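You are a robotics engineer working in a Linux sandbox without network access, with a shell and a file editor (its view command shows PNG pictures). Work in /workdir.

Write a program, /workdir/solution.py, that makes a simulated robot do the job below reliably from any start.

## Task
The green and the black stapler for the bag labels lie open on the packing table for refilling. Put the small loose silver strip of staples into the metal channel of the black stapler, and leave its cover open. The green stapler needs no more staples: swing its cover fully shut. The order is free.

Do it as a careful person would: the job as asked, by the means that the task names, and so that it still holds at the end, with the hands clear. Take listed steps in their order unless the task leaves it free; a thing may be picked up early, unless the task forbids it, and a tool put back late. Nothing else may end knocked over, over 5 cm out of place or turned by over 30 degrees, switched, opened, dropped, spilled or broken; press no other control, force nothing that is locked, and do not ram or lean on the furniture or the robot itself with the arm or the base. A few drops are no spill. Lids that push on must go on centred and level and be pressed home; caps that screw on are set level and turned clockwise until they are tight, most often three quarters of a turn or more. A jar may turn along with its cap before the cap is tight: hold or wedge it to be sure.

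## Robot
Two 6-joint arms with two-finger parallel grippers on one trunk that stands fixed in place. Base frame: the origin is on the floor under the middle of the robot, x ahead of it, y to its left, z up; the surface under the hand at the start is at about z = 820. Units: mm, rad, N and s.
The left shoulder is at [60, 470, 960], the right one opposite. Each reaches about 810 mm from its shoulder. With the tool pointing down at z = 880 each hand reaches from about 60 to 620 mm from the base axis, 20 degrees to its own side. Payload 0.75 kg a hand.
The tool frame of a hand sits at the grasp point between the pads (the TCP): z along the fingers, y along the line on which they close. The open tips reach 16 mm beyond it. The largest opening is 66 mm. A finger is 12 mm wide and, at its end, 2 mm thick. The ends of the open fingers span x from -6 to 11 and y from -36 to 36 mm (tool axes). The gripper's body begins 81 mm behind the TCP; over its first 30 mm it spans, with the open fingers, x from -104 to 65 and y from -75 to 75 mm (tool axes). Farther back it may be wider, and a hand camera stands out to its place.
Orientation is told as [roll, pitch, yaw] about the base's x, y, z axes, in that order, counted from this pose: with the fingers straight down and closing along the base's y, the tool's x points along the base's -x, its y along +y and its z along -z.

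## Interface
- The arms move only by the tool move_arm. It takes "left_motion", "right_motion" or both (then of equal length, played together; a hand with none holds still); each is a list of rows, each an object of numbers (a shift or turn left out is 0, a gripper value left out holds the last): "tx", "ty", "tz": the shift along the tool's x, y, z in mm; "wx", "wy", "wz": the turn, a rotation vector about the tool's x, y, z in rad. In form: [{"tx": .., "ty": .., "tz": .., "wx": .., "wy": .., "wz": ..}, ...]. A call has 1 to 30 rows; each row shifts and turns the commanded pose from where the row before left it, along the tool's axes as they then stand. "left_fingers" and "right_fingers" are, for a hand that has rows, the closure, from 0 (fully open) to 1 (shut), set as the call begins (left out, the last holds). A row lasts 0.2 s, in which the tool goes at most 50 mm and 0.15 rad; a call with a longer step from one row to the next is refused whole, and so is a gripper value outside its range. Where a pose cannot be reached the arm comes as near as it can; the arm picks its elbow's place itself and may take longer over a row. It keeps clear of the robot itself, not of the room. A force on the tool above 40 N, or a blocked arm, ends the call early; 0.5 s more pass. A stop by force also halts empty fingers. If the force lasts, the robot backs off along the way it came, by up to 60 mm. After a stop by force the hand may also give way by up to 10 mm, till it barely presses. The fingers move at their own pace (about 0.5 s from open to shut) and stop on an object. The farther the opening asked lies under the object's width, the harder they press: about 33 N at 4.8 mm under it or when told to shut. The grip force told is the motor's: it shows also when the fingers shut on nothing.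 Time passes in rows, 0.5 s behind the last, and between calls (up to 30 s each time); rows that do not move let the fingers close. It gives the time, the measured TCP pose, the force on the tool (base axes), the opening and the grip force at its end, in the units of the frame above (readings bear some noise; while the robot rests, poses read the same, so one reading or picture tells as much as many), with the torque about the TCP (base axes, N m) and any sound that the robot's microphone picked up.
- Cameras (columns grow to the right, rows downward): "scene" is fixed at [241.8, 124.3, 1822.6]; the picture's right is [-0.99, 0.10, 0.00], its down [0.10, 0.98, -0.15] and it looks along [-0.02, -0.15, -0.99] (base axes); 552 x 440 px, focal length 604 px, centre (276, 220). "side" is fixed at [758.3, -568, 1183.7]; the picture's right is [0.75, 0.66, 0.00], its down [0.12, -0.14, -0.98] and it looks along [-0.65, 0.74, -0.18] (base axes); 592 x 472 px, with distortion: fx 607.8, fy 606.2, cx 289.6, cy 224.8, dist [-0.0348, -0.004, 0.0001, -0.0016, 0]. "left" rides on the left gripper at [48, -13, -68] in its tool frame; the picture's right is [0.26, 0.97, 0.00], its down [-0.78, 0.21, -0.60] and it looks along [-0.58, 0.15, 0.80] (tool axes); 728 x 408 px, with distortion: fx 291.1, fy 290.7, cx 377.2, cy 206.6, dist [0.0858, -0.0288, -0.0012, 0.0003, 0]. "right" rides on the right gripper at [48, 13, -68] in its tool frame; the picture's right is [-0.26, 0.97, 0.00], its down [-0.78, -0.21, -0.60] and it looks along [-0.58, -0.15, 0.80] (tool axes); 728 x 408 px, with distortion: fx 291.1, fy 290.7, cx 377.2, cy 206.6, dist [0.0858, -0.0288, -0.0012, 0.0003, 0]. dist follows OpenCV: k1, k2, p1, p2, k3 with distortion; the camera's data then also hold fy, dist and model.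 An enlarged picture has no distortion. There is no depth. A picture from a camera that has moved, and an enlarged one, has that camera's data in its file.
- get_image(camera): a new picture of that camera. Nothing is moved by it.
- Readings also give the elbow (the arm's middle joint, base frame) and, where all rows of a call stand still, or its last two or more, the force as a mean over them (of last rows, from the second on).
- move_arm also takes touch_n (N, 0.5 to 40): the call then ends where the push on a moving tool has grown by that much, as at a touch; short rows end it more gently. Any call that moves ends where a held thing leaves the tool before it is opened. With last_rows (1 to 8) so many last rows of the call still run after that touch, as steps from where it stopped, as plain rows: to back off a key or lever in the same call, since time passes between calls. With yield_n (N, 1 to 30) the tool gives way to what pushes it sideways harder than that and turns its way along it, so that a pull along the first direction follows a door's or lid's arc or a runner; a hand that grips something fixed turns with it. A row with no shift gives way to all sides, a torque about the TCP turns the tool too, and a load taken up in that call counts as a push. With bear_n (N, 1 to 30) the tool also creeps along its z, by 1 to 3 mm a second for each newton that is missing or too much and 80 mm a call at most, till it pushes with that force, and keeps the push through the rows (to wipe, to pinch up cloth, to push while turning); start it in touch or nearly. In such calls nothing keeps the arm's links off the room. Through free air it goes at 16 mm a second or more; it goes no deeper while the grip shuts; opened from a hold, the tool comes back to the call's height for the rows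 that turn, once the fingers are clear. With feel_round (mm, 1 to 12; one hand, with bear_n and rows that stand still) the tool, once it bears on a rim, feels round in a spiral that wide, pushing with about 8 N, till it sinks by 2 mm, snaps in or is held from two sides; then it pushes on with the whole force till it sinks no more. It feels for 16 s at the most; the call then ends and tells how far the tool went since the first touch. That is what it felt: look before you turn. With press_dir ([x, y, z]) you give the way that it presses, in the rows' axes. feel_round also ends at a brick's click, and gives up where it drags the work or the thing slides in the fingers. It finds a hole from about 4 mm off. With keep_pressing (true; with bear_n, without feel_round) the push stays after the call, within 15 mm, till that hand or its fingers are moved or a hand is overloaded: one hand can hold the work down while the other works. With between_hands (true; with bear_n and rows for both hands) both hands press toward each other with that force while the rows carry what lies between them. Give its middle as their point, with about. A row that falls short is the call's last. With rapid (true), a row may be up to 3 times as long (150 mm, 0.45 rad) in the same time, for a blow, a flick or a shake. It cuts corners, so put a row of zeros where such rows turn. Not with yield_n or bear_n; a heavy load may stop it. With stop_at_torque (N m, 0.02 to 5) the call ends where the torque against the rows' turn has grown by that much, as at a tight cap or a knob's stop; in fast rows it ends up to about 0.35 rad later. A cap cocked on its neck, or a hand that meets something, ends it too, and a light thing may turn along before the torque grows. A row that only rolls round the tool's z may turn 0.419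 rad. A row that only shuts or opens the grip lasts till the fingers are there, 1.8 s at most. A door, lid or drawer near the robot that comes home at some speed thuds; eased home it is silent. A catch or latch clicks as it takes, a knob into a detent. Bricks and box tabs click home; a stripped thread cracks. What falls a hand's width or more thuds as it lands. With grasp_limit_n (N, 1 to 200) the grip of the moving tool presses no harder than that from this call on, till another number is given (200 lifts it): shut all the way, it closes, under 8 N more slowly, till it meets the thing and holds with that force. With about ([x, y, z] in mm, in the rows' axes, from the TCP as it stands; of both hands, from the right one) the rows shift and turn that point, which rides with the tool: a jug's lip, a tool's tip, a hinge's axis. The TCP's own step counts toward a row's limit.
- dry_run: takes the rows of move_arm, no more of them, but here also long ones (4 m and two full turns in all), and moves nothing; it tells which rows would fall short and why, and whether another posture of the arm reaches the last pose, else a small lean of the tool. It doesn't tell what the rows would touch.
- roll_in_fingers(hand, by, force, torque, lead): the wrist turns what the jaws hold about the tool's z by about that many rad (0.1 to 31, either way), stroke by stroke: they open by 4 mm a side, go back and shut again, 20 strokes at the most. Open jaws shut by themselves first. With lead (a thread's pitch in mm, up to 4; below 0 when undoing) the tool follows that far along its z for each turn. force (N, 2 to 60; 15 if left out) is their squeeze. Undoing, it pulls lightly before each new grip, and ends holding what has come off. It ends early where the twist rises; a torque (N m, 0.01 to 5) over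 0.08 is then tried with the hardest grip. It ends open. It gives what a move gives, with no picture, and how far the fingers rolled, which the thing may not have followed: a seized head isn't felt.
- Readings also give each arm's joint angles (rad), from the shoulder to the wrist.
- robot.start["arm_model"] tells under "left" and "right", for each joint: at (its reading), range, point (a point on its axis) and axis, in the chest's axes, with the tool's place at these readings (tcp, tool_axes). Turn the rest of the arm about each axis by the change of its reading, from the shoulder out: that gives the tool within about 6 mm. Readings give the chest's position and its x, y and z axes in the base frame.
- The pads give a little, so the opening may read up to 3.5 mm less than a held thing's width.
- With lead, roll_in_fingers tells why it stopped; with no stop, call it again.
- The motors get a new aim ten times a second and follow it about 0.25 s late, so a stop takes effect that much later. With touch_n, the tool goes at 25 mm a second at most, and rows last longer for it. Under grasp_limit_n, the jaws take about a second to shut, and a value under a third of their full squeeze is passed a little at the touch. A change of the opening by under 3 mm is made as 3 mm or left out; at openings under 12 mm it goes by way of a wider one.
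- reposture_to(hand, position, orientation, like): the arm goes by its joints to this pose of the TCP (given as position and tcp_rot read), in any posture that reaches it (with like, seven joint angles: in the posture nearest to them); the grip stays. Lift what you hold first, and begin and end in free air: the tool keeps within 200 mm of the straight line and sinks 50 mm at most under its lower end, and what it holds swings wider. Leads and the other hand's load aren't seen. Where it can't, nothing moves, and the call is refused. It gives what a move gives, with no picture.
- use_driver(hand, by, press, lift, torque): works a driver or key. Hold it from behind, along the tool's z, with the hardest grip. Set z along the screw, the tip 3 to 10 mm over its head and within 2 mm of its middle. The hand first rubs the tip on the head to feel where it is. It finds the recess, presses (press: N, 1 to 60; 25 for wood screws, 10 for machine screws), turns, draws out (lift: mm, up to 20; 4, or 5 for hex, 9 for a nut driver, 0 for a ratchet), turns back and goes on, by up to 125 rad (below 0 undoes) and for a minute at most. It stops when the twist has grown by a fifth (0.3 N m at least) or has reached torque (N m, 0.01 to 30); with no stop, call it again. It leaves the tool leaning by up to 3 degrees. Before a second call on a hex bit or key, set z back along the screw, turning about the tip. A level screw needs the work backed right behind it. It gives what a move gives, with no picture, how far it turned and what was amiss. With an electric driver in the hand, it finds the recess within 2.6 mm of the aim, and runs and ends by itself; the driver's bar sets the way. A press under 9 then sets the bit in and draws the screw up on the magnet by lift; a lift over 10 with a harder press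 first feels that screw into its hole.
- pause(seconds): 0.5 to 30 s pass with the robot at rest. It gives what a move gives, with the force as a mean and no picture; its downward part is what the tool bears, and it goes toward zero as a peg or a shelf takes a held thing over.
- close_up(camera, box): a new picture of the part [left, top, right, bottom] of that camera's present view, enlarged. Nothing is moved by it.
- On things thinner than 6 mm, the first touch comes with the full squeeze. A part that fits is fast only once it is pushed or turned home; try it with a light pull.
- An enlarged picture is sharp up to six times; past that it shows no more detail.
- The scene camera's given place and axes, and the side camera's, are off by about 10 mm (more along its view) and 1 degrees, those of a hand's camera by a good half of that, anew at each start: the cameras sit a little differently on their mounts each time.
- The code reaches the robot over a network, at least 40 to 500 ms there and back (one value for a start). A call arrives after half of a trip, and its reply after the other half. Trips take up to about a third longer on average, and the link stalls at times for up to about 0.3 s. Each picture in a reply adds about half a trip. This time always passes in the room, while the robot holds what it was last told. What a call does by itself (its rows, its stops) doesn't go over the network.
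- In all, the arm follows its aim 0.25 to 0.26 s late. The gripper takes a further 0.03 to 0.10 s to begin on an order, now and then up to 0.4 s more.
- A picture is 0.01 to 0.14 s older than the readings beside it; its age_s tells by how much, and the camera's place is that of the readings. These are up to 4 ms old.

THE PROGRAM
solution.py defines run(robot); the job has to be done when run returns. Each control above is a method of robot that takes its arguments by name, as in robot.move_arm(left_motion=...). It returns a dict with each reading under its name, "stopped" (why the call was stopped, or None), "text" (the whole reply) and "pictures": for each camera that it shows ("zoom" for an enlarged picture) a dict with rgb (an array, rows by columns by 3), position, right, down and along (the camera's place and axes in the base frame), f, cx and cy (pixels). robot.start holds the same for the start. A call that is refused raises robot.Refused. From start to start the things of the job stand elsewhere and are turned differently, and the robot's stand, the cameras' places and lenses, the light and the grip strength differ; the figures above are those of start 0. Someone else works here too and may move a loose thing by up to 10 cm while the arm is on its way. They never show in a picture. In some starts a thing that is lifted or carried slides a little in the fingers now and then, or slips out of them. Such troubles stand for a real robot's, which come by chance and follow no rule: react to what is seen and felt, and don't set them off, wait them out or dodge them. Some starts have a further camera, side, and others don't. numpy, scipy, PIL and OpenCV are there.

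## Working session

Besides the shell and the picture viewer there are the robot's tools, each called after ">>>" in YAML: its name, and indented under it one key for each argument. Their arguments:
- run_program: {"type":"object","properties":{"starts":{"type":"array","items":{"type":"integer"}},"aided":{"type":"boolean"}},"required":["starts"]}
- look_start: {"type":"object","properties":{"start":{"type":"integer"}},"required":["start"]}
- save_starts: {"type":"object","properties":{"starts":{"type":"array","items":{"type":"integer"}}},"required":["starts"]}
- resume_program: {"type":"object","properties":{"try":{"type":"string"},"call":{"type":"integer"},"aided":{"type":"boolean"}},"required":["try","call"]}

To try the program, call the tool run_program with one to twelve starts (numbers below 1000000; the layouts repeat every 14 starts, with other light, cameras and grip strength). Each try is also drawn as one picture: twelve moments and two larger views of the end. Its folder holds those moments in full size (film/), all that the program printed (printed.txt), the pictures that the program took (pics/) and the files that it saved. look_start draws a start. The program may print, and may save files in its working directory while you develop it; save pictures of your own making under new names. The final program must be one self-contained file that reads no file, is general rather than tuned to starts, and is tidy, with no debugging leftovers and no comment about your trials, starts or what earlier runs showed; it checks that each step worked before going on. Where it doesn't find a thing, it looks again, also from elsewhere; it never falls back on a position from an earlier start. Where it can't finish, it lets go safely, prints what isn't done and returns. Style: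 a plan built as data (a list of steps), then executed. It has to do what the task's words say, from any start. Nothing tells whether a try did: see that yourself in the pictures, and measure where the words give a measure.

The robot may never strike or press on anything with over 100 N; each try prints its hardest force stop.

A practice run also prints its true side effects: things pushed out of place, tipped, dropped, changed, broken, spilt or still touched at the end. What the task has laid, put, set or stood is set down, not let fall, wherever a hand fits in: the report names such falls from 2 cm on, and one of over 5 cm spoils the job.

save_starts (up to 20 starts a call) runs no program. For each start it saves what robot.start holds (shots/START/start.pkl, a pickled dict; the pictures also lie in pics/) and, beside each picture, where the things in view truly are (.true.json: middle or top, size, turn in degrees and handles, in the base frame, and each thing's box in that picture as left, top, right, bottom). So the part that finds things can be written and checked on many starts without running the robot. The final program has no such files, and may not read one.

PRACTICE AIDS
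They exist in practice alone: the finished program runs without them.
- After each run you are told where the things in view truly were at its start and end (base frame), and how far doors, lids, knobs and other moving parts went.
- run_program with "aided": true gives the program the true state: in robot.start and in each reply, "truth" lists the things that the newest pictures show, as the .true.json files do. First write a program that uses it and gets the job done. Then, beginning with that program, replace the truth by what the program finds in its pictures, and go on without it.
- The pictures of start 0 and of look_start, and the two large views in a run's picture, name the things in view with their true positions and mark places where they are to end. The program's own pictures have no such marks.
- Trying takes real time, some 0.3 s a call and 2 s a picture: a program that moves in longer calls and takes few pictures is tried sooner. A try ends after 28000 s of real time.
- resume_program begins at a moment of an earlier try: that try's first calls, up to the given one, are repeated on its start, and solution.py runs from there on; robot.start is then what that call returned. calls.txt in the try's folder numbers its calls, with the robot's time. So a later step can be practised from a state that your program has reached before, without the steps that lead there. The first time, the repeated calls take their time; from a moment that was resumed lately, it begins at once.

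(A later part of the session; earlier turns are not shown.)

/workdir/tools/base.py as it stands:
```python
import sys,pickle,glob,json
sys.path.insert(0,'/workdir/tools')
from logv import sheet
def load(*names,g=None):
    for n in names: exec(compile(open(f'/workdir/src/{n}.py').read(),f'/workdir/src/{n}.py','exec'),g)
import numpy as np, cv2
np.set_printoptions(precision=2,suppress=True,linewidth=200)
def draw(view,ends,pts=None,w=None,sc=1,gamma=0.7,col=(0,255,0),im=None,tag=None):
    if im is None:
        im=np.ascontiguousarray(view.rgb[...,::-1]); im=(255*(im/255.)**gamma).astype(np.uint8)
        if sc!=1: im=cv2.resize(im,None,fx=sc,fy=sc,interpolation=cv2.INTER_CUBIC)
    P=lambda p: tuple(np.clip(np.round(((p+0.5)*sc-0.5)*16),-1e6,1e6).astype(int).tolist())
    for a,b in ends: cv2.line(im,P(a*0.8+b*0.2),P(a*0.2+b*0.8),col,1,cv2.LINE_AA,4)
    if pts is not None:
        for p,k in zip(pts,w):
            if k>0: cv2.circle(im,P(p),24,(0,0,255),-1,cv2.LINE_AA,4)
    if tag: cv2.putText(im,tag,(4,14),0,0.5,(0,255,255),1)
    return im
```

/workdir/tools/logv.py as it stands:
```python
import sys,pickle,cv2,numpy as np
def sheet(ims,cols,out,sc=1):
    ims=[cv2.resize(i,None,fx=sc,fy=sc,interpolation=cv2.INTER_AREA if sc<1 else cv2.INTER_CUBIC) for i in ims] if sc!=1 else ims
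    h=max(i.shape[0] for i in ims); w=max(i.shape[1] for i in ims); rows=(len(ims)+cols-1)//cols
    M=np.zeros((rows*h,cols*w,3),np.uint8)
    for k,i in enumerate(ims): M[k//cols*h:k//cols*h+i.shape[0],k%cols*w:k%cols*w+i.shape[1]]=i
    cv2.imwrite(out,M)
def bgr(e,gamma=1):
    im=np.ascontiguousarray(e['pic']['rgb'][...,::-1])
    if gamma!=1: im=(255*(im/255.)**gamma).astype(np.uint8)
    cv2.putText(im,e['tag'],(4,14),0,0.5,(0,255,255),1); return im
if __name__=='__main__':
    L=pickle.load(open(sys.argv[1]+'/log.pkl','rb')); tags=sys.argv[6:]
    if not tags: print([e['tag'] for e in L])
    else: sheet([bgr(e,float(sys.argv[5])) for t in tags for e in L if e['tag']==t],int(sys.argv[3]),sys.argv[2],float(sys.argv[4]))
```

```bash
cd /workdir; cat tools/ba.py; cat tools/geo.py | head -80; cat src/t_data.py; ls view | head -50; ls shots/0 shots/0/pics; cat shots/0/pics/*scene*.true.json | head -c 3500
```

```text
from base import *
import time
load('a_motion','b_view',g=globals())
run=sys.argv[1]
L={e['tag']:e for e in pickle.load(open(f'/workdir/runs/{run}/log.pkl','rb'))}
def mk(t):
    v=View(L[t]['pic']); v.read=v.frame.copy(); v.tag=t; v.tool=L[t]['tool']
    lg=np.log(cv2.GaussianBlur(v.soft,(0,0),1.5)); ch=lg[...,0]-lg[...,2]
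    wood=(ch>0.3)&(lg.mean(-1)>np.log(32))
    v.free=cv2.erode(cv2.morphologyEx(wood.astype(np.uint8),cv2.MORPH_CLOSE,np.ones((3,3))),np.ones((7,7))).astype(np.float32)
    return v
tags=[t for t in L if t[0] in 'bs' and 'z' not in t]
V=[mk(t) for t in tags]
def solve(V,T,fixed=()):
    F0=[v.frame.copy() for v in V]; n=len(V)
    def res(x):
        F=[nudged(F0[i],x[6*i:6*i+6]) for i in range(n)]; o=[]
        for (i,j),(a,b,W) in T.items():
            d=(V[i].ground(a,TABLE,F[i])-V[j].ground(b,TABLE,F[j]))[:,:2]*(F0[i][2,3]+F0[j][2,3]-2*TABLE)/(F[i][2,3]+F[j][2,3]-2*TABLE)
            o.append(np.einsum('nij,nj->ni',W,d).ravel()*k)
        for i in range(n):
            tool=F[i]@inverse(V[i].read)@V[i].tool
            o.append((tool[:3,3]-V[i].tool[:3,3])/8); o.append(turn_of(tool@inverse(V[i].tool))/0.1)
        return np.concatenate(o)
    x=np.zeros(6*n)
    for k in (0.1,0.3,1):
        r=least_squares(res,x,loss='cauchy',x_scale=np.tile([1,1,1,.005,.005,.005],n),max_nfev=15); x=r.x
    for i in range(n): V[i].frame=nudged(F0[i],x[6*i:6*i+6])
    return r.fun
mid=lambda a,b:(a.ground(a.centre,TABLE)+b.ground(b.centre,TABLE))/2
for it,reach in enumerate((20,8,3,2)):
    t0=time.time(); T={}
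    for i in range(len(V)):
        for j in range(i+1,min(len(V),i+2 if it==0 else i+4)):
            t=table_ties(V[i],V[j],mid(V[i],V[j]),reach,scale=0.8 if it<2 else 0.6)
            if t and len(t[0])>12: T[i,j]=t
    if it>0:
        for i,j in((1,9),(1,10),(0,9),(2,10),(1,6)):
            t=table_ties(V[i],V[j],mid(V[i],V[j]),reach)
            if t and len(t[0])>12: T[i,j]=t
    t1=time.time(); f=solve(V,T); print(it,len(T),[len(t[0]) for t in T.values()],np.median(abs(f)),np.mean(abs(f)<2),t1-t0,time.time()-t1)
for v in V:
    tool=v.frame@inverse(v.read)@v.tool
    print(v.tag,'dp',tool[:3,3]-v.tool[:3,3],'world',np.degrees(turn_of(tool@inverse(v.tool))),'tool',np.degrees(turn_of(inverse(v.tool)@tool)),L[v.tag]['angles'])
pickle.dump({v.tag:v.frame for v in V},open(f'/workdir/runs/{run}/frames.pkl','wb'))
from base import *
load('a_motion','b_view',g=globals())
run='007_start0'
L={e['tag']:e for e in pickle.load(open(f'/workdir/runs/{run}/log.pkl','rb'))}
F=pickle.load(open(f'/workdir/runs/{run}/frames.pkl','rb'))
V={}
for t in F:
    w=View(L[t]['pic']); z=View(L[t+'z']['pic']); z.frame=F[t]@inverse(w.frame)@z.frame; w.frame=F[t]; V[t]=w; V[t+'z']=z
off=dict(b0z=(0,0),b2z=(874,0),b3z=(0,491),b4z=(874,491),b6z=(0,982),b7z=(874,982),b10z=(0,1473),b11z=(874,1473))
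def tri(**obs):
    r=least_squares(lambda p:np.concatenate([V[t].pixels(p)-((np.array(x)-off[t]+.5)/1.2-.5) for t,x in obs.items()]),[380,30,840.]); return r.x,np.abs(r.fun).max()
P=dict(mR=tri(b2z=(1085,392),b3z=(168,738),b6z=(474,1393),b7z=(1446,1306),b11z=(1138,1916),b10z=(323,1867),b0z=(373,407)),
mL=tri(b2z=(1115,414),b3z=(163,773),b6z=(512,1388),b7z=(1461,1291),b11z=(1199,1929),b10z=(360,1876),b0z=(402,413)),
bR=tri(b2z=(1085,303),b3z=(179,633),b11z=(1160,1762),b10z=(333,1770),b0z=(362,373),b7z=(1463,1221)),
bL=tri(b3z=(166,695),b6z=(540,1302),b7z=(1492,1187)),
pR=tri(b2z=(1396,162),b3z=(563,748),b4z=(1288,689),b0z=(423,149)),pL=tri(b6z=(366,1063),b7z=(1121,1122),b0z=(493,163)))
piv=(P['pR'][0]+P['pL'][0])/2; d=(P['mR'][0]+P['mL'][0])/2-piv; yaw=np.arctan2(d[1],d[0]); S=pose([piv[0],piv[1],TABLE],turn(Z*yaw))
MG=S@pose([0,0,19],turn(-Y*np.radians(14)))
if __name__=='__main__':
    print(piv,np.degrees(yaw))
    for k,(p,e) in P.items(): print(k,carry(inverse(S),p),carry(inverse(MG),p),round(e,1))
    def ortho(t,T,z,x0=-15,x1=135,y0=-18,y1=18,k=10):
        xs,ys=np.meshgrid(np.arange(x0*k,x1*k)/k,-np.arange(y0*k,y1*k)/k)
        im=sample(V[t].rgb[...,::-1].copy(),V[t].pixels(carry(T,np.dstack([xs,ys,xs*0+z])))); im=(255*(im/255.)**0.8).astype(np.uint8).copy()
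        for x in range(-10,x1,10): cv2.line(im,((x-x0)*k,0),((x-x0)*k,8),(0,255,255),1); cv2.putText(im,str(x),((x-x0)*k+2,20),0,.4,(0,255,255),1)
        for y in range(y0,y1): cv2.line(im,(0,(y-y0)*k),(14 if y%5==0 else 6,(y-y0)*k),(0,255,255),1)
        cv2.putText(im,t,(20,40),0,.6,(0,255,255),1); return im
    zt=(carry(inverse(MG),P['mR'][0])[2]+carry(inverse(MG),P['mL'][0])[2])/2
    sheet([ortho(t,MG,zt,y0=-14,y1=14) for t in('b11z','b10z','b9z','b2z','b6z')],1,'../view/a.png')
def run(robot):
    A=Arm(robot,'left'); t=truth(robot.start)
    piv=np.array(t['black stapler cover']['pivot']); sp=np.array(t['staple strip']['centre']); syaw=np.radians(t['staple strip']['yaw'])
    yaw=-np.pi/4; u=np.array([np.cos(yaw),np.sin(yaw),0]); v=np.cross(Z,u)
    B=Arm(robot,'right'); B.jump(tool_pose([300,-420,1100],0.3))
    def zoom(tag,point,k):
        pic=LOG[-1]['pic']; d=point-pic['position']
        x=pic['cx']+pic['f']*(d@pic['right'])/(d@pic['along']); y=pic['cy']+pic['f']*(d@pic['down'])/(d@pic['along'])
        w,h=364/k,204/k; x=np.clip(x,w,728-w); y=np.clip(y,h,408-h)
        snap(robot,A,tag,box=[int(x-w),int(y-h),int(x+w),int(y+h)])
    def view(tag,point,yw,lean,dist,k):
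        T=tool_pose([0,0,0],yw,np.radians(lean)); c=T[:3,:3]@np.array([48,-13,-68]); d=T[:3,:3]@np.array([-0.62,0.15,0.77])
        T[:3,3]=point-d*dist-c
        if T[2,3]<950: 
            hi=T.copy(); hi[2,3]=960
        A.go(T); show(A,tag,T); snap(robot,A,tag)
        if k: zoom(tag+'z',point,k)
    A.jump(tool_pose([300,150,1050],yaw))
    c=piv+u*55+Z*5
    view('b0',c,yaw,-20,260,1.6); view('b1',c,yaw,0,220,1.3); view('b2',c,yaw+0.7,0,220,2); view('b3',c,yaw+1.57,0,220,2); view('b4',c-u*50+Z*20,yaw+1.57,0,260,1.6)
    view('b5',c,yaw+0.8,10,200,2); view('b6',c,yaw-0.8,10,200,2); view('b7',c,yaw-1.57,15,220,2); view('b8',c,yaw-1.57,-10,240,2)
    view('b9',c+u*15,yaw,0,200,1.6); view('b10',c+u*15,yaw,14,160,1.6); view('b11',c+u*15,yaw,20,130,2)
    A.go(tool_pose(c+Z*150,yaw))
    syaw=(syaw+np.pi/2)%np.pi-np.pi/2
    view('s0',sp,syaw,0,250,4); view('s1',sp,syaw+0.8,0,170,4); view('s2',sp,syaw,0,160,4); view('s3',sp,syaw,0,125,3)
    A.go(tool_pose([300,300,900],0))
    for o in (66,45,25,13,0):
        A.grip(o); show(A,'f'); snap(robot,A,f'f{o}'); 
        for sg in ((-1,1) if o>30 else (0,)):
            snap(robot,A,f'f{o}'); LOG[-1]['skip']=1
            zoom(f'f{o}z{sg}',carry(A.pose,[0,sg*o/2,10]),4); LOG.pop(-2)
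    A.go(tool_pose([300,300,960],0))
    snap(robot,A,'end',box=[0,0,728,408])
a.png
b.png
shots/0:
pics
start.pkl

shots/0/pics:
000_left.json
000_left.png
000_left.true.json
000_right.json
000_right.png
000_right.true.json
000_scene.json
000_scene.png
000_scene.true.json
000_side.json
000_side.png
000_side.true.json
{"time_s": 0.0, "things": [{"name": "staple strip", "centre": [419.0, 202.0, 822.0], "size": [25.0, 9.0, 5.0], "yaw": 165.0, "tilt": 0, "foot_top_z": [820.0, 825.0], "box": [170, 378, 186, 386]}, {"name": "black stapler staple channel", "top": [382.0, 28.0, 848.0], "size": [85.0, 11.0], "yaw": -45.0}, {"name": "green stapler cover", "centre": [300.0, -120.0, 865.0], "handles": [[278.0, -98.0, 894.0]], "moves": "turns", "axis": [-0.71, -0.71, 0.0], "pivot": [330.0, -150.0, 839.0], "now": 125.0, "shut_open": [4.0, 125.0], "box": [211, 158, 256, 191]}, {"name": "black stapler cover", "centre": [295.0, 115.0, 872.0], "handles": [[269.0, 141.0, 906.0]], "moves": "turns", "axis": [-0.71, -0.71, 0.0], "pivot": [330.0, 80.0, 839.0], "now": 125.0, "shut_open": [4.0, 125.0]}, {"name": "black stapler magazine", "centre": [372.0, 38.0, 845.0], "moves": "turns", "axis": [-0.71, -0.71, 0.0], "pivot": [330.0, 80.0, 839.0], "now": 14.0, "shut_open": [14.0, 0.0], "box": [167, 250, 198, 277]}, {"name": "black stapler", "centre": [369.0, 41.0, 835.0], "size": [139.0, 29.0, 30.0], "yaw": -45.0, "tilt": 0, "foot_top_z": [820.0, 850.0], "box": [165, 247, 200, 282]}, {"name": "green stapler magazine", "centre": [365.0, -185.0, 843.0], "moves": "turns", "axis": [-0.71, -0.71, 0.0], "pivot": [330.0, -150.0, 839.0], "now": 14.0, "shut_open": [14.0, 0.0], "box": [166, 121, 214, 164]}, {"name": "green stapler", "centre": [362.0, -182.0, 835.0], "size": [120.0, 29.0, 30.0], "yaw": -45.0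, "tilt": 0, "foot_top_z": [820.0, 850.0], "box": [164, 122, 225, 175]}, {"name": "paper label", "centre": [482.0, 48.0, 820.0], "corners": [[500.0, 19.0, 820.0], [494.0, 80.0, 820.0], [464.0, 77.0, 820.0], [470.0, 16.0, 820.0]], "top_z": 820.0, "own_corners": [[470.0, 16.0, 820.0], [500.0, 19.0, 820.0], [494.0, 80.0, 820.0], [464.0, 77.0, 820.0]], "lies_open": 1.0, "box": [121, 270, 141, 286]}, {"name": "sweet bun", "centre": [514.0, 131.0, 839.0], "corners": [[537.0, 117.0, 839.0], [528.0, 153.0, 839.0], [491.0, 143.0, 839.0], [502.0, 106.0, 839.0]], "top_z": 857.0, "box": [97, 325, 131, 359]}, {"name": "sweet bun", "centre": [513.0, 188.0, 838.0], "corners": [[538.0, 177.0, 834.0], [518.0, 212.0, 839.0], [487.0, 193.0, 839.0], [502.0, 163.0, 834.0]], "top_z": 857.0, "box": [99, 363, 134, 396]}, {"name": "sweet bun", "centre": [571.0, 129.0, 839.0], "corners": [[593.0, 144.0, 834.0], [555.0, 149.0, 834.0], [550.0, 114.0, 834.0], [591.0, 111.0, 839.0]], "top_z": 858.0, "box": [60, 331, 96, 363]}, {"name": "open film bag", "centre": [571.0, 157.0, 835.0], "corners": [[681.0, 83.0, 830.0], [682.0, 228.0, 839.0], [455.0, 225.0, 843.0], [455.0, 91.0, 840.0]], "top_z": 862.0, "box": [10, 318, 153, 417]}, {"name": "sweet bun", "centre": [571.0, 187.0, 839.0], "corners": [[588.0, 169.0, 831.0], [585.0, 207.0, 839.0], [549.0, 202.0, 838.0], [555.0, 164.0, 838.0]], "top_z": 857.0, "box": [63, 365, 97, 400]}, {"name": "paper label", "centre": [493.0, 305.0, 821.0], "corners": [[521.0, 285.0, 820.0], [492.0, 339.0, 821.0], [465.0, 325.0, 821.0], [494.0, 270.0, 820.0]], "top_z": 821.0, "own_corners": [[492.0, 339.0, 821.0], [465.0, 325.0, 821.0], [494.0, 270.0, 820.0], [521.0, 285.0, 820.0]], "lies_open": 1.0}, {"name": "paper label", "centre": [532.0, 262.0, 821.0], "corners": [[566.0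, 266.0, 820.0], [550.0, 291.0, 821.0], [498.0, 258.0, 821.0], [514.0, 233.0, 820.0]], "top_z": 821.0, "own_corners": [[498.0, 258.0, 821.0], [514.0, 233.0, 820.0], [566.0, 266.0, 820.0], [550.0, 291.0, 821.0]], "
```

View /workdir/start0/pics/000_scene.png

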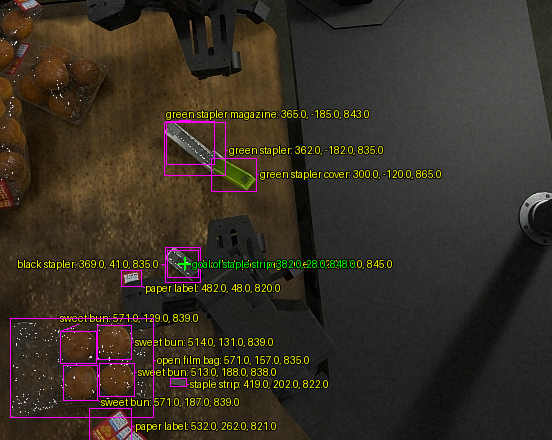

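```bash
cd /workdir; python3 tools/logv.py runs/007_start0; python3 tools/logv.py runs/007_start0 view/m.png 2 1.0 0.7 b0 b3 b6 b9 s0 s2
```

```text
['b0', 'b0z', 'b1', 'b1z', 'b2', 'b2z', 'b3', 'b3z', 'b4', 'b4z', 'b5', 'b5z', 'b6', 'b6z', 'b7', 'b7z', 'b8', 'b8z', 'b9', 'b9z', 'b10', 'b10z', 'b11', 'b11z', 's0', 's0z', 's1', 's1z', 's2', 's2z', 's3', 's3z', 'f66', 'f66z-1', 'f66z1', 'f45', 'f45z-1', 'f45z1', 'f25', 'f25z0', 'f13', 'f13z0', 'f0', 'f0z0', 'end']
```

View /workdir/view/m.png

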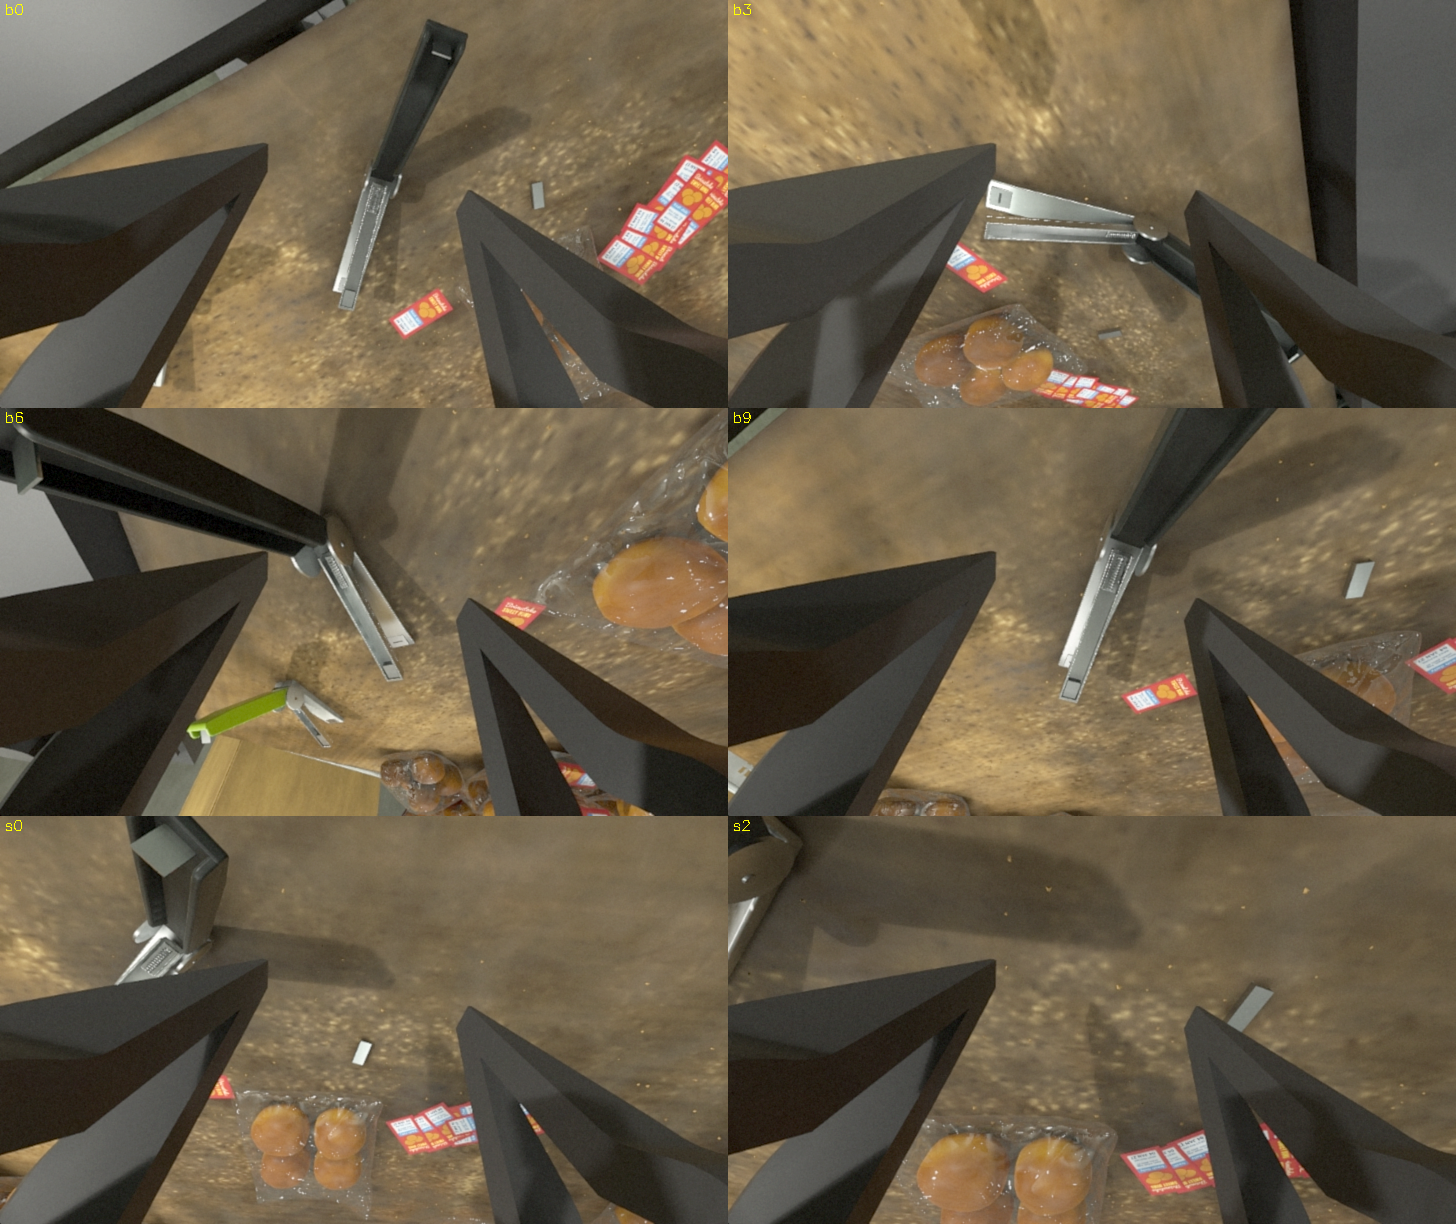

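```bash
cd /workdir; python3 tools/logv.py runs/007_start0 view/m2.png 2 1.0 0.7 b2z b9z b10z b11z s2z s3z f13z0 f13
```

```text
(no output)
```

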